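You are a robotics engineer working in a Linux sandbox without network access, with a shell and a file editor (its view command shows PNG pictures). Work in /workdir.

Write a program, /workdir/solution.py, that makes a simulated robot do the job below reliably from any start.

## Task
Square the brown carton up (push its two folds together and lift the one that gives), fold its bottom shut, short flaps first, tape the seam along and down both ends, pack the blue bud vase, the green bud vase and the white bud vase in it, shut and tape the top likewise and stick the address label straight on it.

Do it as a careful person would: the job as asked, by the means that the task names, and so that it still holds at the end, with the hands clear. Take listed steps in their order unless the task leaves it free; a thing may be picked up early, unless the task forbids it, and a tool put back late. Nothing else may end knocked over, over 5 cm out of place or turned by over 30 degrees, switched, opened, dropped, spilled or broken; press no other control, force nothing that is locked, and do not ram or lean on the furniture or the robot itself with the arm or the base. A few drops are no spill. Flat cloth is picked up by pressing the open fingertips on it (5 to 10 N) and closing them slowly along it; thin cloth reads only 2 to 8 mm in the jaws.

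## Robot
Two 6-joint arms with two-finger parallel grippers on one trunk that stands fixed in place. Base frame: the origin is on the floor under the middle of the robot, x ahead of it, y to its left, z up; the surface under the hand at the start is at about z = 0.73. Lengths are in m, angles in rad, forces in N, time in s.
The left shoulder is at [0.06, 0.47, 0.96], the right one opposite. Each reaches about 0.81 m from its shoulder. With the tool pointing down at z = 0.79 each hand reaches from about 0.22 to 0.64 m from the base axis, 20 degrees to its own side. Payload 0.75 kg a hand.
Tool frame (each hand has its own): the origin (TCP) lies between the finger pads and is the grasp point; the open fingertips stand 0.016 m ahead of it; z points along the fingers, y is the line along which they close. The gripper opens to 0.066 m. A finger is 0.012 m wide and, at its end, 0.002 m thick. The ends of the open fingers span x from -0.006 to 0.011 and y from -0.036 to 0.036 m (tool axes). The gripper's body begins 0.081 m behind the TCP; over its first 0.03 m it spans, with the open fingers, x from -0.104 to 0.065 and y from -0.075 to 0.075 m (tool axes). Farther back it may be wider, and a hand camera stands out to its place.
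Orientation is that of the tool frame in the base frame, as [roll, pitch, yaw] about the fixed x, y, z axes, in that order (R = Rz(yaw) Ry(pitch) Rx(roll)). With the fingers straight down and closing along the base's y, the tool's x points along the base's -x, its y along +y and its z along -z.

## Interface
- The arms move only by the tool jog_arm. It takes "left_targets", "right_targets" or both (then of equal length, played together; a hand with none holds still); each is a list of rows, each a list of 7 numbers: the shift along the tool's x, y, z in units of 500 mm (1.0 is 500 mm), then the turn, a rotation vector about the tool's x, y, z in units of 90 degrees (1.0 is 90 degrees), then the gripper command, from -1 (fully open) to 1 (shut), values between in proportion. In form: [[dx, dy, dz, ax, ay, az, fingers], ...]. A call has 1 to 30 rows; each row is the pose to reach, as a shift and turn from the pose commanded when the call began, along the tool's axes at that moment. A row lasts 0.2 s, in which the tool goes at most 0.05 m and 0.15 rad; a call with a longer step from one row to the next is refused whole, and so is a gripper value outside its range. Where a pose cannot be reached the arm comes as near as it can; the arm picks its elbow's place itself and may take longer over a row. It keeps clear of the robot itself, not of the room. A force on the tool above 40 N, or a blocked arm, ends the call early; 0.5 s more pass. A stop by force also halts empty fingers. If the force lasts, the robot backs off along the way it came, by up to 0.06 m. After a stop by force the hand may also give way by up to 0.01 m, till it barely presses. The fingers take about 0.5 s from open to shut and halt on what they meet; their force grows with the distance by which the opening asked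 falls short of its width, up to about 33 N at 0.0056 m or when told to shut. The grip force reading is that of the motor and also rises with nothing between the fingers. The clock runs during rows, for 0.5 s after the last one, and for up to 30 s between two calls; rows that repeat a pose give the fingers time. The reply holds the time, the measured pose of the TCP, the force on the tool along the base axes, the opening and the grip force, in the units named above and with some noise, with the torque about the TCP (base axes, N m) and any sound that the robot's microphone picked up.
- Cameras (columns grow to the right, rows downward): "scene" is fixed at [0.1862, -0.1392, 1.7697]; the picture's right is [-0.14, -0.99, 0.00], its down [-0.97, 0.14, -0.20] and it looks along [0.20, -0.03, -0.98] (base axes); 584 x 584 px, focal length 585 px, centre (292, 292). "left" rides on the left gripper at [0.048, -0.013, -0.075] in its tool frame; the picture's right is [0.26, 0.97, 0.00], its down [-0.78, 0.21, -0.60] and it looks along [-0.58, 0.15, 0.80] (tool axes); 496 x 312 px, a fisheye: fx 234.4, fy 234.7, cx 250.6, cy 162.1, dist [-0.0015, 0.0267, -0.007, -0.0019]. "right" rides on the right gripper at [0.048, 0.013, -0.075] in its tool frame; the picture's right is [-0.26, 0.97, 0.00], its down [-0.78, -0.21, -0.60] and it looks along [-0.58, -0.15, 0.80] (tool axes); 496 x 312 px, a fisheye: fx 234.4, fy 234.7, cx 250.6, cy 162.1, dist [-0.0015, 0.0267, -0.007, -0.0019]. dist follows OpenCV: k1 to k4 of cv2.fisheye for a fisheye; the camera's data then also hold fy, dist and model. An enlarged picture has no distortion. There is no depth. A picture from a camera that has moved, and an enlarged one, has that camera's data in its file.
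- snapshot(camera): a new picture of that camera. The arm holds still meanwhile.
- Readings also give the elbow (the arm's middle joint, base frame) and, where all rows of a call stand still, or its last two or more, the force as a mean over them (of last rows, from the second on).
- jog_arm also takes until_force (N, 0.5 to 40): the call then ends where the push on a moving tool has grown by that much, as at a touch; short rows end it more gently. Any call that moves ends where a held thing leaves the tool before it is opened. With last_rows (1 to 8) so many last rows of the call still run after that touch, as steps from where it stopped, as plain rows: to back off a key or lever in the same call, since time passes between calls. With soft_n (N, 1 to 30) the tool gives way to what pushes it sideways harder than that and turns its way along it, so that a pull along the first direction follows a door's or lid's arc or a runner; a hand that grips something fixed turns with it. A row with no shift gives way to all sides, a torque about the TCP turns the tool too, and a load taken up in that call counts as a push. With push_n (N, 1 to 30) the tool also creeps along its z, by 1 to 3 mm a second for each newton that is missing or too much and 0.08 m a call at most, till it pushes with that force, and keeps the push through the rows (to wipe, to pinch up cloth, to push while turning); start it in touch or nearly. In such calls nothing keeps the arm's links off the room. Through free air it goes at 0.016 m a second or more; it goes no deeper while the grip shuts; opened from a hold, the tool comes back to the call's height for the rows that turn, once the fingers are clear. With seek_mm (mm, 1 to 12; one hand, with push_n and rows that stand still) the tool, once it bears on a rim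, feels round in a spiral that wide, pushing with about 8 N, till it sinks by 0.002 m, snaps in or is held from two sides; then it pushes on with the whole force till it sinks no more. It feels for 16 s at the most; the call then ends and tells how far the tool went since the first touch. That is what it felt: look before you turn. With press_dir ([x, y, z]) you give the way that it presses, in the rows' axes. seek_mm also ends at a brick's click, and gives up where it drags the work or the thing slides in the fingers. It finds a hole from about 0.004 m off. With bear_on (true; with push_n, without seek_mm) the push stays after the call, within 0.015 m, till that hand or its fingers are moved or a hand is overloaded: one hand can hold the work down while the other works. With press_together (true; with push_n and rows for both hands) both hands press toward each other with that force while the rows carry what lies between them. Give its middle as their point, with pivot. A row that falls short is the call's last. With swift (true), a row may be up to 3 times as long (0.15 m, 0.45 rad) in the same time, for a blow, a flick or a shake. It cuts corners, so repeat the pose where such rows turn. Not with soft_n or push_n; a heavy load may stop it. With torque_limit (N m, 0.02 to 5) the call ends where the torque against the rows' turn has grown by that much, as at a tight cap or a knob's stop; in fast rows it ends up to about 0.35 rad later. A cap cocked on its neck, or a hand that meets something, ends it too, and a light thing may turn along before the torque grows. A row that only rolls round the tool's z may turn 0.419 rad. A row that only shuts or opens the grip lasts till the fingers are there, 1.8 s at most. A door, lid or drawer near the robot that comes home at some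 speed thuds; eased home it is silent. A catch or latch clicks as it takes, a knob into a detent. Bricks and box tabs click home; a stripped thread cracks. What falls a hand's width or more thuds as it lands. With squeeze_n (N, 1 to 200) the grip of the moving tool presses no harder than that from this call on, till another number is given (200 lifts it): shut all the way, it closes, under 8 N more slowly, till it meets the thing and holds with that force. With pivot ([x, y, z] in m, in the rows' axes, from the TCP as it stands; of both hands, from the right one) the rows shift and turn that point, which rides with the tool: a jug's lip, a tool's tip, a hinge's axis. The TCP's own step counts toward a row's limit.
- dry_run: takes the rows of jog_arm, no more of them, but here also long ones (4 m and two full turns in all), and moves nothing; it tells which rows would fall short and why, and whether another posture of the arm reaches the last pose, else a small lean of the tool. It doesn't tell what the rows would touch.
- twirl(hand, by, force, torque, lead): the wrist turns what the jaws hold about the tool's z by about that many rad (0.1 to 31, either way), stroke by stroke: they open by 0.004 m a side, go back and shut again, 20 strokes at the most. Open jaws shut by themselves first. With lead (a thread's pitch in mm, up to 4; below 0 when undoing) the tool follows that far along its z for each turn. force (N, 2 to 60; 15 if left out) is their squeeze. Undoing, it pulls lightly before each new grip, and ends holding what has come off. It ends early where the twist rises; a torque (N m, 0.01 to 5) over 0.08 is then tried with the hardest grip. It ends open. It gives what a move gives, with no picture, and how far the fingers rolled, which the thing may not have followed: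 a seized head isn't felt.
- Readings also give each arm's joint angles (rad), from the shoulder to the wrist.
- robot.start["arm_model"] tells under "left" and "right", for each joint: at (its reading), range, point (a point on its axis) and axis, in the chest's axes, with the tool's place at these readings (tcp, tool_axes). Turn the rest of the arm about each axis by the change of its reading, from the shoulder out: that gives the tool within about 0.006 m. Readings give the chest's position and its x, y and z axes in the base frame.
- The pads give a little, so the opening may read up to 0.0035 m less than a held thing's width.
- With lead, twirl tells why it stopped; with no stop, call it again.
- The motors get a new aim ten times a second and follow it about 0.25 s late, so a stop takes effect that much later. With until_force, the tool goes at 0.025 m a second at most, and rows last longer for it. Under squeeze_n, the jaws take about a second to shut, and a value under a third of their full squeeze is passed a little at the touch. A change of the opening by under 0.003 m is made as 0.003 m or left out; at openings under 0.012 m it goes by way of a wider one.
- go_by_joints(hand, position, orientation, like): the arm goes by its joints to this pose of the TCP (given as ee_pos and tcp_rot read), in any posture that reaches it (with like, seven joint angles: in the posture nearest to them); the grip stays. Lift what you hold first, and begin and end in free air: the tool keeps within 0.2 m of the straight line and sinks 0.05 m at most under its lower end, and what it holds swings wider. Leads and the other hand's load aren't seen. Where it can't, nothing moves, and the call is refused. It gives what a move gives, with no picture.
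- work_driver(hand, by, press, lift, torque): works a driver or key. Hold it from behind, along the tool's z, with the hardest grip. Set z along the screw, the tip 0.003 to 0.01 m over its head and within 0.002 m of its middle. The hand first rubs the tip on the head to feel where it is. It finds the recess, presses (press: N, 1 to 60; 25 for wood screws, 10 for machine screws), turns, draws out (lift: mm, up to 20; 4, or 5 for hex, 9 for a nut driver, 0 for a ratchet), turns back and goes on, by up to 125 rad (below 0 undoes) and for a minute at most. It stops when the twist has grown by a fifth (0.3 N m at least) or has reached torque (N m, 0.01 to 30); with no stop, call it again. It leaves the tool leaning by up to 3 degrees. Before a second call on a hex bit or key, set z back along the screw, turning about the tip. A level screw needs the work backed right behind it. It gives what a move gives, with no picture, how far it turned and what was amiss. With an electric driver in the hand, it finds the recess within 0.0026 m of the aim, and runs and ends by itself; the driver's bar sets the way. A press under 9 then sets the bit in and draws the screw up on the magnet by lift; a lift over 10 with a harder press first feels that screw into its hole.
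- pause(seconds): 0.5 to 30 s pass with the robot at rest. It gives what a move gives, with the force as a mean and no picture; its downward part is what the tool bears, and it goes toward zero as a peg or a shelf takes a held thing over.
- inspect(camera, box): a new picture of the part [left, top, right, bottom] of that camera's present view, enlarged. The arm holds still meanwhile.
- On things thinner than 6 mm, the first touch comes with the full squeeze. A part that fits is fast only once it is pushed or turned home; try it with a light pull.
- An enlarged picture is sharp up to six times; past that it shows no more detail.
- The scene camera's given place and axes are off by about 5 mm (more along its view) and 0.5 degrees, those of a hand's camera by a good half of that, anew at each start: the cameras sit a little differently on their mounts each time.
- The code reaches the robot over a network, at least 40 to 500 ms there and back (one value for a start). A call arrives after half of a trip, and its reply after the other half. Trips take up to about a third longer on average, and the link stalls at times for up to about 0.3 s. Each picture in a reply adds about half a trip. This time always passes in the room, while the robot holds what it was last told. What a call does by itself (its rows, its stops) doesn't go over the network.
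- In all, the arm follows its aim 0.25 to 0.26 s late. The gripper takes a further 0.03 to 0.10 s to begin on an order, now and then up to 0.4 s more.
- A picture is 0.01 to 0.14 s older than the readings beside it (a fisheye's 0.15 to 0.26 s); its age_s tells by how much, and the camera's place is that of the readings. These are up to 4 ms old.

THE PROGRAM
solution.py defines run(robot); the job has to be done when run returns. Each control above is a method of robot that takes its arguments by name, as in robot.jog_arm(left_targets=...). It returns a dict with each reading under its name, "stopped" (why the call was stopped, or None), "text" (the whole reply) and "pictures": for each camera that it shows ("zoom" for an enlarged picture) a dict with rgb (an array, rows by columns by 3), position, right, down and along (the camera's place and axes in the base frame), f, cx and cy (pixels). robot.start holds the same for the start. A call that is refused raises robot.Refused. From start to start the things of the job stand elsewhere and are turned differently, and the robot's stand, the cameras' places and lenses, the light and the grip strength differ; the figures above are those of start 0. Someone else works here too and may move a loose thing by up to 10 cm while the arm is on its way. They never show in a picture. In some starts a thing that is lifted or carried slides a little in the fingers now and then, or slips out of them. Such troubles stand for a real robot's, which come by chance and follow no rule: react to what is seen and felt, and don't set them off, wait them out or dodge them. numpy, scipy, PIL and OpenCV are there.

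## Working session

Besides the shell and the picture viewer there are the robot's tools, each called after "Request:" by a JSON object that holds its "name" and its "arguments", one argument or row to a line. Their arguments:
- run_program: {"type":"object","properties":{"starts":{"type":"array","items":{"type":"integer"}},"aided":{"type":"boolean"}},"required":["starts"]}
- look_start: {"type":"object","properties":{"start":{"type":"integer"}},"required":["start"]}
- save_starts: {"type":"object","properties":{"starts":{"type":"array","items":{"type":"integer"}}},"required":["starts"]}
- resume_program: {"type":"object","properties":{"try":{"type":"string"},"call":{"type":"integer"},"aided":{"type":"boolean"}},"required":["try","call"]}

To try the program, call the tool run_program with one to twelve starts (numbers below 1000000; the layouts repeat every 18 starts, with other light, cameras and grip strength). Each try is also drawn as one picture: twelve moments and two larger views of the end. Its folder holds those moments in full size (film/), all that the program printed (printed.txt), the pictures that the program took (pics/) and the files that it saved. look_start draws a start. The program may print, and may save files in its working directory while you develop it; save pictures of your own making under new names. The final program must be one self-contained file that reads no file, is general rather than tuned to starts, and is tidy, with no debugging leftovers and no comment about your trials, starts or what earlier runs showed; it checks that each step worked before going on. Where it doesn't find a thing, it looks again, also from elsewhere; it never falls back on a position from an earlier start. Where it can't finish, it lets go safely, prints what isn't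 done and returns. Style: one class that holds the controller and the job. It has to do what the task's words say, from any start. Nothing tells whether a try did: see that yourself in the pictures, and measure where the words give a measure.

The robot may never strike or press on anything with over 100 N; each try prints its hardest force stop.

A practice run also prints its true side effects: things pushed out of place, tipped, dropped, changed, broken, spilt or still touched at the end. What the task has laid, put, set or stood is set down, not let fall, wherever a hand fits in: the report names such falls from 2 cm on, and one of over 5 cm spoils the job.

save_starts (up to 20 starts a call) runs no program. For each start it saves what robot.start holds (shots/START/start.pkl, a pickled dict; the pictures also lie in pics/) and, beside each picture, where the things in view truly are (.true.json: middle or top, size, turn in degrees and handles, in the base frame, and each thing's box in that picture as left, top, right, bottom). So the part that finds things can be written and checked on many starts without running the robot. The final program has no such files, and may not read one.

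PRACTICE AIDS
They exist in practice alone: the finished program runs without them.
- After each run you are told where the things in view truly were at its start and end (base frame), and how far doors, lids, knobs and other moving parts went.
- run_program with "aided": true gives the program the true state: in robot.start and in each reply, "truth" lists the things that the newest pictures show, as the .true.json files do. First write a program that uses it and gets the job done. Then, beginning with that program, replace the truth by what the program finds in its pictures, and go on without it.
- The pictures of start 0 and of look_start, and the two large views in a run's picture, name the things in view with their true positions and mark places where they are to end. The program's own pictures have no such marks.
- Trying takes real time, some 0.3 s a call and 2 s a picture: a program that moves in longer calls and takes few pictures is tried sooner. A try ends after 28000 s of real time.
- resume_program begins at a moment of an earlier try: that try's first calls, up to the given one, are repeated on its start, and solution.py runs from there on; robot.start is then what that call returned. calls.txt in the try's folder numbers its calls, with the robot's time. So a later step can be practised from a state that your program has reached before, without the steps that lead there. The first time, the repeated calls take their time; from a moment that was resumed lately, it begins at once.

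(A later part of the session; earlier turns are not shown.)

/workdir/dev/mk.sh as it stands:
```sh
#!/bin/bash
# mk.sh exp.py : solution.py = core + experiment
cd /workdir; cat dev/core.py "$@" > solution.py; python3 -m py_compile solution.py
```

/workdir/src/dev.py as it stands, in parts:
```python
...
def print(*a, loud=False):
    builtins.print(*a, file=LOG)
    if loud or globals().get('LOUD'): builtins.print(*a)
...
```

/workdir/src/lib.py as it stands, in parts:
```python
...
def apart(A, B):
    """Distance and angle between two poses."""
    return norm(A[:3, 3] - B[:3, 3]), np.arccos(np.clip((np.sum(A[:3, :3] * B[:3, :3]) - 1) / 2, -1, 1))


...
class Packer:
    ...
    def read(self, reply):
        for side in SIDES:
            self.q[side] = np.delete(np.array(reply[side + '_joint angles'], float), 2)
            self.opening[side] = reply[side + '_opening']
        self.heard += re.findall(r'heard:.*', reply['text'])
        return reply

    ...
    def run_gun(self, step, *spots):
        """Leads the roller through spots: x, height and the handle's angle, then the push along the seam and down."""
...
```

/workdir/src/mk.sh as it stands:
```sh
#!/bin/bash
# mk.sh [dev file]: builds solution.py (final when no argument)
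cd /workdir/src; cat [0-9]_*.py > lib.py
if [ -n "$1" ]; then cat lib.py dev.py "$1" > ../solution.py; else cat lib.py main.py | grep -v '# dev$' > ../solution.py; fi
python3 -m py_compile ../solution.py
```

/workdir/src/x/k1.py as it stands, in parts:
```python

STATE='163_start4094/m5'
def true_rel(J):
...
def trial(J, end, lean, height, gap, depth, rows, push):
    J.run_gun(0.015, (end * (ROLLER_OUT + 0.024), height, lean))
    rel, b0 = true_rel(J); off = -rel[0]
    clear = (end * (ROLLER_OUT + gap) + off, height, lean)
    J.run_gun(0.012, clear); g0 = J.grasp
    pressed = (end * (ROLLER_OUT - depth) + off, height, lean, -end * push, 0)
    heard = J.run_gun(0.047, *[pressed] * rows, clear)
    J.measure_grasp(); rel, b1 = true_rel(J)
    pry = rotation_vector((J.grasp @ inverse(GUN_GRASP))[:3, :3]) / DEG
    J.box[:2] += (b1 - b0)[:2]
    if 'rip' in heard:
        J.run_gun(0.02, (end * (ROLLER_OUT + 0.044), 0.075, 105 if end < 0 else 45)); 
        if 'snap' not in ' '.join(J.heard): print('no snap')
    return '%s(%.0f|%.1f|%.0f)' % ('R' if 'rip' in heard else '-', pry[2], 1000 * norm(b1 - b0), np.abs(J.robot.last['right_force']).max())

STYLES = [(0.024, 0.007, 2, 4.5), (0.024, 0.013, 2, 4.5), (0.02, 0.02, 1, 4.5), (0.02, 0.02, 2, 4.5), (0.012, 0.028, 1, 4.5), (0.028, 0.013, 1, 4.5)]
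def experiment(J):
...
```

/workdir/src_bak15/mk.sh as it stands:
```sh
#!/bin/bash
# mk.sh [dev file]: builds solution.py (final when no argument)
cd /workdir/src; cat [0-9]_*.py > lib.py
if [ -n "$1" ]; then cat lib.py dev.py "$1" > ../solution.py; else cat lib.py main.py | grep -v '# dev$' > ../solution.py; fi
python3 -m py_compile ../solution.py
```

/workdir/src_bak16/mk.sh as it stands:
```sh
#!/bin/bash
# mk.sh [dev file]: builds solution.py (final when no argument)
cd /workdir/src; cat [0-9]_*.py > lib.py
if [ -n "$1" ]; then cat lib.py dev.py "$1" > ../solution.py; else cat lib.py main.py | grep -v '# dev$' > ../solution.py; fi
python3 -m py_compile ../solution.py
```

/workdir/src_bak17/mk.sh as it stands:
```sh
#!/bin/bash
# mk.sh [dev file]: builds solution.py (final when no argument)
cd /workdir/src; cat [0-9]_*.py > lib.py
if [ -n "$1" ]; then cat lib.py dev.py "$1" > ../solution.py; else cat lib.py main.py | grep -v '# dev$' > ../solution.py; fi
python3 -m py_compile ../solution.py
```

Request:
{"name": "resume_program", "arguments": {
  "try": "163_start4094",
  "call": 267,
  "aided": true
}}

```text
start 4094: the program ran to its end; ended at 657 s after 225 calls; force stops 0; side effects: parcel back bottom is still touched; parcel front bottom is still touched; parcel gun is still touched; picture: runs/164_start4094/film.png
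truly, at the start (base frame, m): brown carton middle [0.401, -0.127, 0.732], turned -82.0 degrees; bud vase middle [0.348, 0.215, 0.777], turned 75.0 degrees; brown carton inside top [0.359, -0.133, 0.798], turned -82.0 degrees; bud vase middle [0.331, 0.12, 0.777], turned 75.0 degrees; bud vase middle [0.42, 0.15, 0.777], turned 75.0 degrees; address label middle [0.538, 0.106, 0.805], turned -89.0 degrees; brown carton left bottom flap middle [0.319, -0.103, 0.738], turned to 0.0 degrees (shut 90.0, open 0.0); brown carton front bottom flap middle [0.321, -0.138, 0.732], turned to 0.0 degrees (shut 90.0, open 0.0); brown carton left wall middle [0.396, -0.092, 0.738], turned to 2.0 degrees (shut 90.0, open 0.0); brown carton back bottom flap middle [0.339, -0.267, 0.74], turned to 0.0 degrees (shut 90.0, open 0.0); vase board middle [0.377, 0.157, 0.736], turned -105.0 degrees; brown carton back wall middle [0.42, -0.255, 0.74], turned to 178.0 degrees (shut 90.0, open 0.0); brown carton left top flap middle [0.473, -0.081, 0.738], turned to 0.0 degrees (shut 90.0, open 0.0); brown carton front top flap middle [0.482, -0.115, 0.732], turned to 0.0 degrees (shut 90.0, open 0.0); label feeder middle [0.57, 0.106, 0.767], turned -89.0 degrees; brown carton back top flap middle [0.5, -0.244, 0.74], turned to 0.0 degrees (shut 90.0, open 0.0)
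truly, at the end (base frame, m): brown carton middle [0.338, -0.194, 0.844], turned -37.0 degrees; bud vase middle [0.348, 0.215, 0.777], turned 75.0 degrees; brown carton inside top [0.378, -0.14, 0.886], turned -37.0 degrees; bud vase middle [0.331, 0.12, 0.777], turned 75.0 degrees; bud vase middle [0.42, 0.15, 0.777], turned 75.0 degrees; address label middle [0.538, 0.106, 0.805], turned -89.0 degrees; brown carton front bottom flap middle [0.358, -0.167, 0.892], turned to 90.4 degrees (shut 90.0, open 0.0); brown carton back bottom flap middle [0.4, -0.115, 0.892], turned to 90.4 degrees (shut 90.0, open 0.0); brown carton left bottom flap middle [0.324, -0.1, 0.888], turned to 90.1 degrees (shut 90.0, open 0.0); brown carton right bottom flap middle [0.434, -0.182, 0.888], turned to 90.2 degrees (shut 90.0, open 0.0); brown carton back wall middle [0.42, -0.088, 0.844], turned to 91.1 degrees (shut 90.0, open 0.0); brown carton left wall middle [0.298, -0.08, 0.844], turned to 88.9 degrees (shut 90.0, open 0.0); red tape gun middle [0.573, -0.31, 0.945], turned 127.0 degrees; brown carton right wall middle [0.461, -0.202, 0.844], turned to 88.9 degrees (shut 90.0, open 0.0); brown carton back top flap middle [0.42, -0.088, 0.763], turned to -0.3 degrees (shut 90.0, open 0.0); brown carton left top flap middle [0.298, -0.08, 0.766], turned to -0.0 degrees (shut 90.0, open 0.0)
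truly, parts that move: brown carton left bottom flap turns from 90 (shut) to 0 (open) degrees: 0 at the start, 0 to 140.1 on the way, 90.1 at the end; brown carton front bottom flap turns from 90 (shut) to 0 (open) degrees: 0 at the start, -20 to 90.4 on the way, 90.4 at the end; brown carton left wall turns from 90 (shut) to 0 (open) degrees: 2 at the start, 2 to 135 on the way, 88.9 at the end; brown carton back bottom flap turns from 90 (shut) to 0 (open) degrees: 0 at the start, -26.8 to 90.4 on the way, 90.4 at the end; brown carton back wall turns from 90 (shut) to 0 (open) degrees: 178 at the start, 45 to 178 on the way, 91.1 at the end; brown carton left top flap turns from 90 (shut) to 0 (open) degrees: 0 at the start, 0 to 0 on the way, -0 at the end; brown carton front top flap turns from 90 (shut) to 0 (open) degrees: 0 at the start, 0 to 5.2 on the way, 1.2 at the end; brown carton back top flap turns from 90 (shut) to 0 (open) degrees: 0 at the start, -0.4 to 1.2 on the way, -0.3 at the end
(0.024, 0.007, 2, 4.5) R(0|1.3|12) -(-1|1.9|21) -(-2|1.2|19) -(-3|2.4|17)
(0.024, 0.013, 2, 4.5) R(1|2.1|9) R(-0|3.2|12) -(-1|2.0|19) -(-3|3.3|18)
(0.02, 0.02, 1, 4.5) -(0|0.7|19) R(1|1.0|12) -(-2|0.7|12) -(-3|1.8|18)
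(0.02, 0.02, 2, 4.5) -(0|1.0|19) -(1|0.6|19) -(-2|0.5|18) R(-4|1.1|13)
(0.012, 0.028, 1, 4.5) -(-2|1.1|19) -(-1|0.5|18) -(-2|1.4|11) R(-3|1.1|12)
(0.028, 0.013, 1, 4.5) R(-1|1.9|13) -(-1|0.3|19) -(-2|2.1|18) -(-3|0.6|20)
end 656.2 calls 492 real 201 step 5 MB 161
```

```bash
cd /workdir/src; grep -h "MARK far" ../runs/164_start4094/log.txt; python3 - <<'EOF'
s=open('x/k1.py').read()
s=s.replace("163_start4094/m5","164_start4094/far")
s=s.replace("""    heard = J.run_gun(0.047, *[pressed] * rows, clear)
""","""    peak = []
    def play(orders, *a):
        o = orders['right']; peak.append(1000 * apart(J.order['right'].sent, o[0].sent)[0])
        type(J).play(J, orders, *a, swift=True)
    J.in_short_rows = lambda orders: {s: o[1:] for s, o in orders.items()}; J.play = play
    try: heard = J.run_gun(0.1, *[pressed] * rows, clear)
    finally: del J.in_short_rows, J.play
""")
s=s.replace("np.abs(J.robot.last['right_force']).max())","peak[0])")
s=s[:s.index("STYLES = ")]+"""STYLES = [(0.024, 0.007, 2, 4.5), (0.024, 0.014, 2, 4.5), (0.024, 0.022, 2, 4.5), (0.024, 0.022, 1, 4.5), (0.024, 0.032, 1, 4.5)]
def experiment(J):
    out = {s: [] for s in STYLES}
    try:
        for n in range(4):
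            for s in STYLES:
                out[s].append(trial(J, -1, 120, -0.036, *s))
    finally:
        for s in STYLES: print(s, *out[s], loud=True)
"""
open('x/k2.py','w').write(s)
EOF
./mk.sh x/k2.py
```

```text
MARK far call 317 t 512.6
```

```bash
cd /workdir; cat src/x/k2.py; diff -r src src_bak17 | head -40; grep -n "def dab" -A45 src/8_stages.py
```

```text
STATE='164_start4094/far'
def true_rel(J):
    F = standing(J.box, J.upright); G0 = J.at('right') @ inverse(J.grasp); L = inverse(F) @ G0
    J.zoom(F[:3, 3] + 0.1 * Z, 0.3)
    G, B = true_gun(J.robot.things, G0), true_box(J.robot.things)
    Bt = level(*B[:3, 3], J.box[2] + wrap(2 * (bearing(B[:3, 0]) - J.box[2])) / 2); T = inverse(Bt) @ G
    return (T - L)[:3, 3], Bt[:3, 3]

def trial(J, end, lean, height, gap, depth, rows, push):
    J.run_gun(0.015, (end * (ROLLER_OUT + 0.024), height, lean))
    rel, b0 = true_rel(J); off = -rel[0]
    clear = (end * (ROLLER_OUT + gap) + off, height, lean)
    J.run_gun(0.012, clear); g0 = J.grasp
    pressed = (end * (ROLLER_OUT - depth) + off, height, lean, -end * push, 0)
    peak = []
    def play(orders, *a):
        o = orders['right']; peak.append(1000 * apart(J.order['right'].sent, o[0].sent)[0])
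        type(J).play(J, orders, *a, swift=True)
    J.in_short_rows = lambda orders: {s: o[1:] for s, o in orders.items()}; J.play = play
    try: heard = J.run_gun(0.1, *[pressed] * rows, clear)
    finally: del J.in_short_rows, J.play
    J.measure_grasp(); rel, b1 = true_rel(J)
    pry = rotation_vector((J.grasp @ inverse(GUN_GRASP))[:3, :3]) / DEG
    J.box[:2] += (b1 - b0)[:2]
    if 'rip' in heard:
        J.run_gun(0.02, (end * (ROLLER_OUT + 0.044), 0.075, 105 if end < 0 else 45)); 
        if 'snap' not in ' '.join(J.heard): print('no snap')
    return '%s(%.0f|%.1f|%.0f)' % ('R' if 'rip' in heard else '-', pry[2], 1000 * norm(b1 - b0), peak[0])

STYLES = [(0.024, 0.007, 2, 4.5), (0.024, 0.014, 2, 4.5), (0.024, 0.022, 2, 4.5), (0.024, 0.022, 1, 4.5), (0.024, 0.032, 1, 4.5)]
def experiment(J):
    out = {s: [] for s in STYLES}
    try:
        for n in range(4):
            for s in STYLES:
                out[s].append(trial(J, -1, 120, -0.036, *s))
    finally:
        for s in STYLES: print(s, *out[s], loud=True)
diff -r src/8_stages.py src_bak17/8_stages.py
392c392
<             pressed = (end * (ROLLER_OUT - 0.004 - 0.003 * k), height, degrees, -end * 4.5, 0)
---
>             pressed = (end * (ROLLER_OUT - min(0.004 + 0.003 * k, 0.014)), height, degrees, -end * 4.5, 0)
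diff -r src/lib.py src_bak17/lib.py
2123c2123
<             pressed = (end * (ROLLER_OUT - 0.004 - 0.003 * k), height, degrees, -end * 4.5, 0)
---
>             pressed = (end * (ROLLER_OUT - min(0.004 + 0.003 * k, 0.014)), height, degrees, -end * 4.5, 0)
Only in src: t80.py
Only in src: t81.py
Only in src: t82.py
Only in src/x: k1.py
Only in src/x: k2.py
Only in src/x: s5.py
Only in src/x: s6.py
385:    def dab(self, end, degrees, heights):
386-        """Dabs the roller on an end wall, harder at each of the heights, till the roll is heard to unwind.
387-
388-        It does so briskly, as the gun would yield in the fingers to a slow push. Gives what was heard."""
389-        for k, height in enumerate(heights):
390-            clear = (end * (ROLLER_OUT + 0.024), height, degrees)
391-            self.run_gun(0.012, clear)
392-            pressed = (end * (ROLLER_OUT - 0.004 - 0.003 * k), height, degrees, -end * 4.5, 0)
393-            heard = self.run_gun(0.045, pressed, pressed, clear)
394-            self.measure_grasp()
395-            if 'rip' in heard:
396-                return heard
397-        return ''
398-
399-    def start_tape(self):
400-        """Sticks the tape's end on the far wall and takes the roller up over the edge.
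401-
402-        Where the end has caught too low and the tape snaps on its way up, it is torn off and started higher."""
403-        clear, frame = -ROLLER_OUT - 0.024, standing(self.box, self.upright)
404-        lean = next((degrees for degrees in range(124, 108, -2) if far_elbow(frame, degrees, self.grasp) > 0.95), 108)
405-        self.note('lean', lean, far_elbow(frame, lean, self.grasp))  # dev
406-        self.glide(left=(self.goal('left'), -23 * Z))
407-        for higher in (0, 0.003, 0.008):
408-            self.run_gun(0.02, (clear, 0, min(lean, 115)))
409-            if not self.dab(-1, min(lean, 120), np.add(LEG_STARTS, higher)):
410-                raise Trouble('the tape did not stick to the wall')
411-            if 'snap' not in self.dab(-1, lean, LEG_TOPS):
412-                break
413-            self.run_gun(0.012, (clear - 0.02, 0.075, 105))
414-        self.glide(left=(self.goal('left'), -18 * Z))
415-        self.run_gun(0.008, (clear + 0.008, ROLLER_UP + 0.013, 110), (-0.09, ROLLER_UP + 0.011, 88),
416-                     (-0.09, ROLLER_UP + 0.003, 85))
417-
418-    def roll_tape(self, height, stretch):
419-        """Rolls lightly along the top and presses at each place. Gives the roller's height there, as it was felt."""
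420-        for x, degrees in stretch:
421-            torn = 'snap' in self.run_gun(0.008, (x, height, degrees, 2, 3))
422-            for force in (6, 8, 10):
423-                heard = self.run_gun(0.008, (x, height, degrees, (6 - force) / np.tan(degrees * DEG), force))
424-                roller = inverse(standing(self.box, self.upright)) @ self.at('right') @ inverse(self.grasp)
425-                height = np.clip(roller[2, 3] - LONG_H + 0.0005, ROLLER_UP - 0.009, ROLLER_UP + 0.009)
426-                heard += self.run_gun(0.008, (x, height, degrees, 2, 3))
427-                if torn or 'snap' in heard:
428-                    raise Trouble('the tape has torn')
429-                if 'rip' in heard:
430-                    break
```

Request:
{"name": "resume_program", "arguments": {
  "try": "164_start4094",
  "call": 317,
  "aided": true
}}

```text
start 4094: the program ran to its end; ended at 630 s after 147 calls; force stops 0; side effects: parcel back bottom is still touched; parcel front bottom is still touched; parcel gun is still touched; picture: runs/165_start4094/film.png
truly, at the start (base frame, m): brown carton middle [0.401, -0.127, 0.732], turned -82.0 degrees; bud vase middle [0.348, 0.215, 0.777], turned 75.0 degrees; brown carton inside top [0.359, -0.133, 0.798], turned -82.0 degrees; bud vase middle [0.331, 0.12, 0.777], turned 75.0 degrees; bud vase middle [0.42, 0.15, 0.777], turned 75.0 degrees; address label middle [0.538, 0.106, 0.805], turned -89.0 degrees; brown carton left bottom flap middle [0.319, -0.103, 0.738], turned to 0.0 degrees (shut 90.0, open 0.0); brown carton front bottom flap middle [0.321, -0.138, 0.732], turned to 0.0 degrees (shut 90.0, open 0.0); brown carton left wall middle [0.396, -0.092, 0.738], turned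 to 2.0 degrees (shut 90.0, open 0.0); brown carton back bottom flap middle [0.339, -0.267, 0.74], turned to 0.0 degrees (shut 90.0, open 0.0); vase board middle [0.377, 0.157, 0.736], turned -105.0 degrees; brown carton back wall middle [0.42, -0.255, 0.74], turned to 178.0 degrees (shut 90.0, open 0.0); brown carton left top flap middle [0.473, -0.081, 0.738], turned to 0.0 degrees (shut 90.0, open 0.0); brown carton front top flap middle [0.482, -0.115, 0.732], turned to 0.0 degrees (shut 90.0, open 0.0); label feeder middle [0.57, 0.106, 0.767], turned -89.0 degrees; brown carton back top flap middle [0.5, -0.244, 0.74], turned to 0.0 degrees (shut 90.0, open 0.0)
truly, at the end (base frame, m): brown carton middle [0.321, -0.183, 0.844], turned -40.0 degrees; bud vase middle [0.348, 0.215, 0.777], turned 75.0 degrees; brown carton inside top [0.363, -0.132, 0.886], turned -40.0 degrees; bud vase middle [0.331, 0.12, 0.777], turned 75.0 degrees; bud vase middle [0.42, 0.15, 0.777], turned 75.0 degrees; address label middle [0.538, 0.106, 0.805], turned -89.0 degrees; brown carton back bottom flap middle [0.389, -0.109, 0.892], turned to 90.4 degrees (shut 90.0, open 0.0); brown carton front bottom flap middle [0.342, -0.157, 0.892], turned to 90.4 degrees (shut 90.0, open 0.0); brown carton left bottom flap middle [0.312, -0.09, 0.888], turned to 90.0 degrees (shut 90.0, open 0.0); brown carton right bottom flap middle [0.419, -0.176, 0.888], turned to 90.1 degrees (shut 90.0, open 0.0); brown carton back wall middle [0.41, -0.083, 0.844], turned to 92.3 degrees (shut 90.0, open 0.0); red tape gun middle [0.554, -0.294, 0.946], turned 123.0 degrees; brown carton left wall middle [0.287, -0.068, 0.844], turned to 87.7 degrees (shut 90.0, open 0.0); brown carton right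 wall middle [0.444, -0.198, 0.844], turned to 87.7 degrees (shut 90.0, open 0.0); brown carton back top flap middle [0.41, -0.083, 0.763], turned to -0.2 degrees (shut 90.0, open 0.0); brown carton left top flap middle [0.287, -0.068, 0.766], turned to -0.0 degrees (shut 90.0, open 0.0)
truly, parts that move: brown carton left bottom flap turns from 90 (shut) to 0 (open) degrees: 0 at the start, 0 to 90.1 on the way, 90 at the end; brown carton front bottom flap turns from 90 (shut) to 0 (open) degrees: 0 at the start, -8 to 90.4 on the way, 90.4 at the end; brown carton left wall turns from 90 (shut) to 0 (open) degrees: 2 at the start, 2 to 88.9 on the way, 87.7 at the end; brown carton back bottom flap turns from 90 (shut) to 0 (open) degrees: 0 at the start, -12.2 to 90.4 on the way, 90.4 at the end; brown carton back wall turns from 90 (shut) to 0 (open) degrees: 178 at the start, 91.1 to 178 on the way, 92.3 at the end; brown carton left top flap turns from 90 (shut) to 0 (open) degrees: 0 at the start, 0 to 0 on the way, -0 at the end; brown carton front top flap turns from 90 (shut) to 0 (open) degrees: 0 at the start, 0 to 1.9 on the way, 1.2 at the end; brown carton back top flap turns from 90 (shut) to 0 (open) degrees: 0 at the start, -0.4 to 0.8 on the way, -0.2 at the end
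(0.024, 0.007, 2, 4.5) R(-0|1.3|42) R(0|1.4|41) -(0|2.4|41) R(0|2.3|41)
(0.024, 0.014, 2, 4.5) -(-0|2.7|48) -(1|4.0|48) -(-0|2.5|49) -(1|1.9|48)
(0.024, 0.022, 2, 4.5) R(0|2.8|56) R(-0|3.6|56) -(-1|2.6|56) -(1|2.0|57)
(0.024, 0.022, 1, 4.5) -(0|3.9|56) R(-1|2.8|56) -(-1|2.6|57) -(2|1.5|56)
(0.024, 0.032, 1, 4.5) R(0|2.3|67) -(-0|2.7|66) -(-0|2.0|67) -(2|1.6|66)
end 629.8 calls 464 real 126 step 5 MB 152
```

```bash
cd /workdir; sed -n 335,384p src/8_stages.py; echo ......; sed -n 430,530p src/8_stages.py; grep -n "LEG_\|ROLLER_OUT =\|ROLLER_UP =" src/5_moves.py
```

```text
            qs = self.gun_way(self.gun, GUN_GRASP)
            self.travel('right', qs[0], GUN_OPENING)
            self.note('gun q', qs[0], qs[-1], ease(qs))  # dev
            self.settle(0.02, right=forward('right', qs[2]))
            if self.gun_lies_still():
                break
            self.glide(right=forward('right', qs[0]))
        else:
            raise Trouble('the tape gun does not lie ready to be taken')
        self.settle(0.01, right=forward('right', qs[3]))
        self.fingers('right', 0)
        self.note('handle', self.opening['right'], self.robot.last['right_grasp_force'])  # dev
        self.hold_gun(GUN_GRASP)
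        self.gun_home = self.gun if self.gun_home is None else self.gun_home
        self.glide(0.012, right=forward('right', qs[0]))
        self.measure_grasp([0.01])

    def put_gun(self):
        """Lays the gun back. Where it has tipped in the fingers, its nose lands first and the table tips it back."""
        qs = self.gun_way(self.gun_home, pose(self.grasp[:3, 3], GUN_GRASP[:3, :3]))
        high, near, _, down = forward('right', qs)
        self.travel('right', qs[0])
        self.settle(0.02, right=near)
        self.glide(0.005, right=[down, (down, -3 * Z)])
        self.rep('laid')  # dev
        self.glide(right=raised(down, max(self.at('right')[2, 3] - down[2, 3] - 0.003, 0)))
        self.let_go('right', GUN_OPENING)
        self.gun, self.gun_home, self.blocks['gun'] = self.gun_home, None, gun_blocks(self.gun_home)
        self.glide(right=high)

    def measure_grasp(self, slides=(0.002, 0.01)):
        """Finds with the hand's camera how the gun sits in the fingers, where it turns more readily than it slides."""
        view, hand, within = self.true(self.snapshot('right')), self.at('right'), inverse(self.grasp)
        fits = [refine(view, 'red', lambda p: placed(hand @ twist(p) @ within, GUN_RED), np.zeros(6),
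                       [slide, 0.002, slide, 0.04, 0.2, 0.12], (0.02, 0.012, 0.006, 0.003)) for slide in slides]
        slip, share, _ = max(fits, key=lambda fit: fit[1] + 0.08 * (fit is fits[0]))
        self.note('slip', slip[:3] * 1000, slip[3:] / DEG, [round(fit[1], 2) for fit in fits])  # dev
        if share < 0.5 or not 0.017 < self.opening['right'] < 0.028:
            raise Trouble('the tape gun is not in the fingers as it should be')
        self.hold_gun(self.grasp @ inverse(twist(slip)))

    def run_gun(self, step, *spots):
        """Leads the roller through spots: x, height and the handle's angle, then the push along the seam and down."""
        frame, self.heard = standing(self.box, self.upright), []
        waypoints = [(gun_at(*spot[:3]) @ self.grasp, np.array([spot[3], 0, -spot[4]]) if spot[3:] else NO_PUSH)
                     for spot in spots]
        self.glide(step, right=carry(frame, waypoints))
        self.note('gun', np.array(spots[-1]), (inverse(frame) @ self.at('right') @ inverse(self.grasp))[:3, 3] - LONG_H * Z, self.heard)  # dev
        return ' '.join(self.heard)

......
                    break
        return height

    def end_tape(self):
        """Sticks the tape down the near wall and tears it off."""
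        self.dab(1, 23, LEG_TOPS)
        self.dab(1, 25, [LEG_MIDDLE])
        self.dab(1, 28, LEG_ENDS)
        self.run_gun(0.012, (0.19, 0.0365, 45))

    def tape_shows(self, view, spots):
        """For spots in a row on the carton's middle line, whether it is redder there than on either side."""
        view, frame = self.true(view)[0], standing(self.box, self.upright)
        strips = spots[:, None] + np.linspace(-0.004, 0.004, 5)[:, None] * unit(spots[1] - spots[0])

        def redness(y, half):
            patches = strips[:, :, None] + np.linspace(y - half, y + half, 9)[:, None] * Y
            colours = colours_at(view, apply(frame, patches.reshape(-1, 3)))
            return np.log(np.median(colours.reshape(len(spots), -1, 3), axis=1)) @ [1, -1, 0]

        self.note('redder', np.round(100 * (redness(0, 0.016) - np.maximum(redness(-0.042, 0.008), redness(0.042, 0.008)))))  # dev
        return redness(0, 0.016) - np.maximum(redness(-0.042, 0.008), redness(0.042, 0.008)) > 0.035

    def tape_covers(self, views, spots):
        """Whether each spot shows tape in one view or another, since glare may bleach it in any of them."""
        return any(map(np.all, itertools.accumulate((self.tape_shows(view, spots) for view in views), np.logical_or)))

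    def seam_is_taped(self):
        top = standing(self.box, self.upright)[:3, 3]
        self.park()
        views = itertools.chain([self.zoom(top, 0.16)], self.tour('right', top, 0.36, 2, (40, 50, 60)))
        taped = self.tape_covers(views, grid(np.linspace(-0.09, 0.09, 19), [0], [LONG_H]))
        self.park()
        return taped

    def end_is_taped(self, side):
        """Looks with a hand at the end wall on its side."""
        frame = standing(self.box, self.upright)
        leg = grid([-SIGN[side] * (HALF_L + CARD)], [0], LONG_H - np.array([0.011, 0.02, 0.029]))
        views = self.tour(side, apply(frame, leg[1]), 0.2, 3, (55, 70, 85, 100), -SIGN[side] * frame[:3, 0])
        views = self.legs(views, frame, side)  # dev
        taped = self.tape_covers(views, leg)
        self.park(side)
        return taped

    def tape_is_on(self):
        return self.seam_is_taped() and all(map(self.end_is_taped, SIDES))

    def tape_seam(self):
        """Runs the gun up the far wall, along the seam and down the near wall, while the left hand holds the carton."""
        frame = self.follow_box()
        self.reach('right', [frame @ T @ self.grasp for T in TAPE_WAY])
        self.measure_grasp()
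        self.start_tape()
        height = self.roll_tape(ROLLER_UP - 0.001, [(-0.09, 85), (-0.05, 85), (-0.01, 85)])
        self.measure_grasp()
        self.glide(left=carry(frame, [holding_down(TWO_TIPS, 0, 0, 0.025)]))
        self.glide(0.02, {'left': 0.016}, left=carry(frame, [holding_aside(-0.053, 0.025)]))
        self.glide(0.008, left=carry(frame, [holding_aside(-0.053), holding_aside(-0.053, 0, 12)]))
        self.rep('aside')  # dev
        height = self.roll_tape(height, [(0.023, 82), (0.057, 69), (0.09, 57)])
        self.run_gun(0.008, *[(0.097, height, 55, *push) for push in ((2, 3), (0, 6), (0, 6), (2, 3))])
        self.measure_grasp()
        self.run_gun(0.006, (0.097, height, 55, 2, 3), (0.1, height + 0.008, 50),
                     (ROLLER_OUT + 0.02, height + 0.004, 40))
        hop = (-0.053, 0), (-0.053, 0.015), (-0.028, 0.015), (-0.028, 0)
        self.glide(0.008, left=carry(frame, [holding_aside(*spot) for spot in hop]))
        self.glide(left=carry(frame, [holding_aside(-0.028, 0, 17), holding_aside(-0.028, 0, 17, 2)]))
        self.rep('in')  # dev
        self.end_tape()
        self.rep('ended')  # dev
        self.glide(left=carry(frame, [holding_aside(-0.028), holding_aside(-0.03, 0.02), holding_aside(-0.15, 0.08)]))
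        self.glide(right=carry(frame, [gun_at(0.12, 0.06, 70, 0.03) @ self.grasp]))
        self.measure_grasp()

    # ------------------------------------------------------------ moving the standing carton

    def clamp(self, y, z, site):
        """Clamps the carton by its end walls and slides it to a site. Gives its frame there."""
        frame = self.bring({side: [clamping(side, y, z, 0.014), clamping(side, y, z)] for side in SIDES})
        self.both(frame, 0.004, clamping, (y, z), (y, z, 0, CLAMP))
        frames = [standing(place, self.upright) for place in np.linspace(self.box[:3], site, 6)]
        self.glide(0.008, **{side: [carry(each, [clamping(side, y, z, 0, CLAMP)])[0] for each in frames]
                             for side in SIDES})
        self.box[:3] = site
        self.note_carton(box_shape(self.box, self.upright), self.box)
        return frames[-1]

    def tow(self):
        """Draws the carton to its site by a long flap, with whichever hand reaches it best."""
        def margins(hold):
            yield 0.02 - 0.0002 * abs(hold[3]) if abs(self.box[4 + hold[1]]) < 25 * DEG else -1
            yield leeway(hold[0], towing_way(self.box, self.site, self.upright, *hold[1:]), WIDE,
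                         self.obstacles(['carton']))

        (side, *hold), margin = best_of(itertools.product(SIDES, (FRONT, BACK), (-90, 90), (0, 18, -18)), margins)
        self.note('tow', side, hold, margin)  # dev
        if margin > -0.005:
            way = towing_way(self.box, self.site, self.upright, *hold)
            self.reach(side, way, WIDE)
            self.settle(0.012, **{side: way[1]})
280:ROLLER_OUT, ROLLER_UP = HALF_L + CARD + 0.012, CARD / 2 + 0.012
282:LEG_STARTS = (-0.039, -0.038, -0.037, -0.033, -0.028, -0.024)
283:LEG_TOPS = (-0.012, -0.012, -0.015, -0.009, -0.012, -0.019, -0.024)
284:LEG_MIDDLE, LEG_ENDS = -0.03, (-0.042, -0.04, -0.042, -0.04, -0.036, -0.03)
328:    return max((q[2] for q in postures('right', frame @ gun_at(-0.14, LEG_TOPS[0], degrees) @ grasp)), default=0.0)
331:TAPE_WAY = [gun_at(-0.135, 0.05, 100, 0.06), gun_at(-0.14, LEG_ENDS[0], 114), gun_at(-0.1, 0.014, 85),
333:            gun_at(0.14, LEG_ENDS[0], 28)]
```

```bash
cd /workdir; grep -n "def follow_box" -A42 src/7_find.py; grep -n "def in_short_rows" -A25 src/6_control.py; grep -n "def shut_and_tape" -A60 src/9_job.py; cat src/x/s6.py
```

```text
228:    def follow_box(self, angles=None):
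229-        """Checks with the scene camera that the carton has shifted little, and gives its frame as it stands now."""
230-        self.box[4:] = self.box[4:] if angles is None else np.array(angles) * DEG
231-        view = self.true(self.zoom(standing(self.box, self.upright)[:3, 3], 0.22))
232-        now, share = self.fit_box(view, self.box, (0.015, 0.008, 0.004))
233-        self.note('still', (now - self.box)[:2] * 1000, (now - self.box)[2:] / DEG, share)  # dev
234-        if share < 0.45 or norm(now[:2] - self.box[:2]) > 0.018 or abs(now[2] - self.box[2]) > 8 * DEG:
235-            raise Trouble('the carton has been moved')
236-        self.box[:3] = now[:3]
237-        return standing(self.box, self.upright)
238-
154:    def in_short_rows(orders):
155-        """The orders after the first, with more between them wherever a row would be too long."""
156-        rows = {side: [] for side in orders}
157-        for k in range(1, len(next(iter(orders.values())))):
158-            steps = [(*apart(way[k - 1].sent, way[k].sent), np.abs(way[k].aim - way[k - 1].aim).max())
159-                     for way in orders.values()]
160-            count = 1 + int(np.divide(steps, (0.048, 0.145, 0.16)).max())
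161-            for side, way in orders.items():
162-                rows[side] += [way[k]._replace(sent=T) for T in between(way[k - 1].sent, way[k].sent, count)]
163-        return rows
164-
165-    def settle(self, step=0.03, grips=(), **paths):
166-        """Glides through free air and learns from where the joints come to rest."""
167-        self.glide(step, grips, True, **paths)
168-
169-    def fingers(self, side, opening, squeeze=200):
170-        """Opens or shuts a hand, and waits till shutting fingers have come to rest."""
171-        self.grip[side] = opening
172-        self.play({side: [self.order[side]] * 2}, squeeze_n=squeeze)
173-        before = np.inf
174-        while not opening and 0.001 < self.opening[side] < before - 0.0005:
175-            before = self.opening[side]
176-            self.wait(0.5)
177-
178-    def hold(self, side, name, mass, centre, points, grasp):
179-        """Notes that a hand holds a thing, whose centre of weight and outer points are given in its own frame."""
40:    def shut_and_tape(self):
41-        """Folds the long flaps in, tapes them and checks the seam and both ends."""
42-        self.place_box()
43-        if self.retrying and self.tape_is_on():
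44-            return
45-        self.fold_long_flaps()
46-        self.take_gun()
47-        self.tape_seam()
48-        self.put_gun()
49-        self.find_box()
50-        if not self.tape_is_on():
51-            raise Trouble('the tape does not cover the seam and both ends')
52-
53-    def turn(self):
54-        """Turns the carton onto its shut bottom, by way of its back wall."""
55-        if self.retrying:
56-            self.find_carton(True)
57-        if not self.upright:
58-            self.find_box()
59-            self.lay_down()
60-            self.find_tube()
61-        if not self.stands:
62-            self.stand_carton()
63-        self.find_box()
64-
65-    def pack(self, colour):
66-        """Sets a vase into the carton and checks that it is there."""
67-        self.place_box()
68-        place = self.packed_at(colour) if self.retrying else None
69-        if place is None:
70-            self.park()
71-            self.find_vases(list(self.vases))
72-            self.park()
73-            self.pack_vase(colour)
74-            if self.packed_at(colour) is None:
75-                raise Trouble(f'the {colour} vase was not seen in the carton')
76-            place = self.slots[0][0]
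77-        self.slots.remove(min(self.slots, key=lambda slot: norm(np.subtract(slot[0], place))))
78-        del self.vases[colour]
79-        self.blocks.pop(colour, None)
80-
81-    def stick_label(self):
82-        """Sticks the label on a long top flap and checks that it lies straight."""
83-        if self.load['left'].name == 'label':
84-            self.find_box()
85-        else:
86-            self.place_box()
87-            if not self.retrying or self.label_turn() is None:
88-                self.take_label()
89-        if self.load['left'].name == 'label':
90-            self.lay_label()
91-        self.smooth_label()
92-        self.find_box()
93-        turn = self.label_turn()
94-        if turn is None or turn > 5 * DEG:
95-            raise Trouble('the label does not lie straight on the carton')
96-
97-    def return_gun(self):
98-        """Lays the gun back if it is not in its place, and takes the hands clear."""
99-        if self.gun_home is not None:
100-            self.take_gun()

def instrument(J, pictures=True):
    plain = J.measure_grasp; J.glog = []; last = [None]
    def measure(*a):
        plain(*a)
        F = standing(J.box, J.upright); G0 = J.at('right') @ inverse(J.grasp); L = inverse(F) @ G0
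        if abs(L[2, 2]) > 0.5: return
        key = round(L[0, 3] / 0.03), round(L[2, 3] / 0.05)
        if pictures and key != last[0]:
            J.zoom(F[:3, 3] + 0.1 * Z, 0.27); J.snapshot('left')
            J.glog.append((J.robot.calls, J.box.copy(), J.upright, G0, J.grasp))
            pickle.dump(J.glog, open('glog.pkl', 'wb'))
        last[0] = key
        G, B = true_gun(J.robot.things, G0), true_box(J.robot.things)
        if G is None or B is None: return
        Bt = level(*B[:3, 3], J.box[2] + wrap(2 * (bearing(B[:3, 0]) - J.box[2])) / 2); T = inverse(Bt) @ G
        print('   ERR at', np.round(1000 * (L[:3, 3] - LONG_H * Z)), 'lean %.0f' % (np.arctan2(-L[2, 0], -L[0, 0]) / DEG), 'rel', np.round(1000 * (T - L)[:3, 3]), 'gun', np.round(1000 * F[:3, :3].T @ (G - G0)[:3, 3]), 'box', np.round(1000 * F[:3, :3].T @ (Bt - F)[:3, 3]), 'rot', np.round(rotation_vector(L[:3, :3].T @ T[:3, :3]) / DEG, 1))
    J.measure_grasp = measure

def experiment(J):
    if 'STATE' not in globals():
        for name, step in J.steps()[:5]: J.attempt(name, step)
        J.count+=1; J.mark('m5')
    J.retrying=False; J.keep_watch(); instrument(J)
    J.shut_and_tape()
```

```bash
cd /workdir; grep -n "TWO_TIPS" src/[0-9]_*.py; grep -n "def holding_down" -A22 src/5_moves.py; ls runs/165_start4094 runs/164_start4094; sed -n 1,12p runs/165_start4094/calls.txt | cut -c1-220; tail -3 runs/165_start4094/calls.txt | cut -c1-220; cat src/t82.py | head -60
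```

```text
src/5_moves.py:206:STRADDLE, TWO_TIPS, TUCKING = 0.034, 0.05, 0.052  # openings
src/5_moves.py:338:                       [folding_long('left', -10, 0.02), folding_long('left', 90), holding_down(TWO_TIPS, 0, 0),
src/8_stages.py:215:        self.glide(0.004, {'left': TWO_TIPS}, left=carry(frame, [holding_down(TWO_TIPS, -10, 8)]))
src/8_stages.py:216:        self.glide(left=carry(frame, [holding_down(TWO_TIPS, 0, 10)]))
src/8_stages.py:218:        self.glide(left=carry(frame, [holding_down(TWO_TIPS, 0, 18)]),
src/8_stages.py:486:        self.glide(left=carry(frame, [holding_down(TWO_TIPS, 0, 0, 0.025)]))
246:def holding_down(opening, roll, force, gap=0.0):
247-    """The left hand with a fingertip on the shut back flap; opened and rolled level, it holds the front one too."""
248-    return tip_at([0.02, -0.017, LONG_H + CARD / 2 + gap], tool(135 * DEG, 40, roll), 0.007, opening / 2), -Z * force
249-
250-
251-def holding_aside(y, gap=0.0, down=0, along=0):
252-    """The left hand with both fingertips on the back flap, lying low so that the tape gun can pass."""
253-    return tip_at([0.03, y, LONG_H + CARD / 2 + gap], tool(120 * DEG, 30), 0.007), along * X - down * Z
254-
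255-
256-def clamping(side, y, z, gap=0.0, force=0):
257-    """A shut hand on an end wall."""
258-    R = tool(-192 * DEG, 48) if side == 'left' else tool(-28 * DEG, 48)
259-    return tip_at([-SIGN[side] * (HALF_L + CARD + gap), y, z], R, -0.001), SIGN[side] * force * X
260-
261-
262-def laid(site):
263-    """The place of a carton that has been laid on its back wall from a site."""
264-    return np.array([*apply(standing(site, False), -0.032 * Y)[:2], site[2] - np.pi, np.pi / 2])
265-
266-
267-def towing_way(box, site, upright, flap, roll, skew):
268-    """A hand's poses to pinch an upright long flap, to draw the carton by it to a site, and away."""
runs/164_start4094:
calls.txt
far.pkl
film
film.png
log.txt
pics
printed.txt
shots.pkl
shots.stream
solution.py

runs/165_start4094:
calls.txt
film
film.png
log.txt
pics
printed.txt
shots.pkl
shots.stream
solution.py
1 1.1 s pause
2 2.7 s go_by_joints
3 4.3 s go_by_joints
4 4.4 s snapshot
5 5.2 s go_by_joints
6 6.0 s go_by_joints
7 6.1 s snapshot
8 6.4 s inspect
9 8.3 s go_by_joints
10 9.4 s pause
11 9.5 s snapshot
12 11.6 s go_by_joints
462 629.8 s pause
463 629.9 s snapshot
464 630.1 s inspect
import glob,re,collections,numpy as np
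rows=[]
for f in sorted(glob.glob('/workdir/runs/1[2-9]*_start*/log.txt')):
    run=f.split('/')[3]
    if int(run[:3])<123: continue
    grip=None; step=None; pend=None; seq=[]
    for l in open(f):
        if l.startswith('STEP'): step=int(l.split()[1])
        if l.startswith('   handle ') and 'near' not in l: grip=float(l.split()[2]); k=0; pend=None; lastcell=None
        m=re.match(r"   gun \[ *(-?0\.14) +(-?[\d.]+) +([\d.]+) *\] \[(.*?)\] (.*)",l)
        if m and grip and float(m[2])<-0.005:
            if pend is None: pend=m; continue
            pend=None; end=np.sign(float(m[1])); h=float(m[2]); lean=float(m[3]); ok='rip' in m[5]
            if lastcell is None or lastcell[0]!=end or lastcell[1] or (end>0 and lean!=lastcell[2]): k=0; cell=('start' if end<0 and h<-0.02 else 'top' if h>-0.02 else 'low')
            rows.append((run,step,grip,end,cell,lean,k,ok,h)); k+=1; lastcell=(end,ok,lean)
print(len(rows))
for end,cell in((-1,'start'),(-1,'top'),(1,'top'),(1,'low')):
    print('end',end,cell)
    for lo,hi in((0,21.5),(21.5,24),(24,28),(28,40)):
        s=''
        for k in range(7):
            r=[x[7] for x in rows if x[3]==end and x[4]==cell and lo<=x[2]<hi and x[6]==k]
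            s+=f' {sum(r):2d}/{len(r):<3d}'
        print(f'  grip {lo}-{hi}:',s)
print('by lean, far, weak')
for lean in range(108,126,2):
    for step in (5,12):
        r=[x[7] for x in rows if x[3]<0 and x[2]<24 and x[5]==lean and x[1]==step]
        if r: print(lean,step,sum(r),len(r))
```

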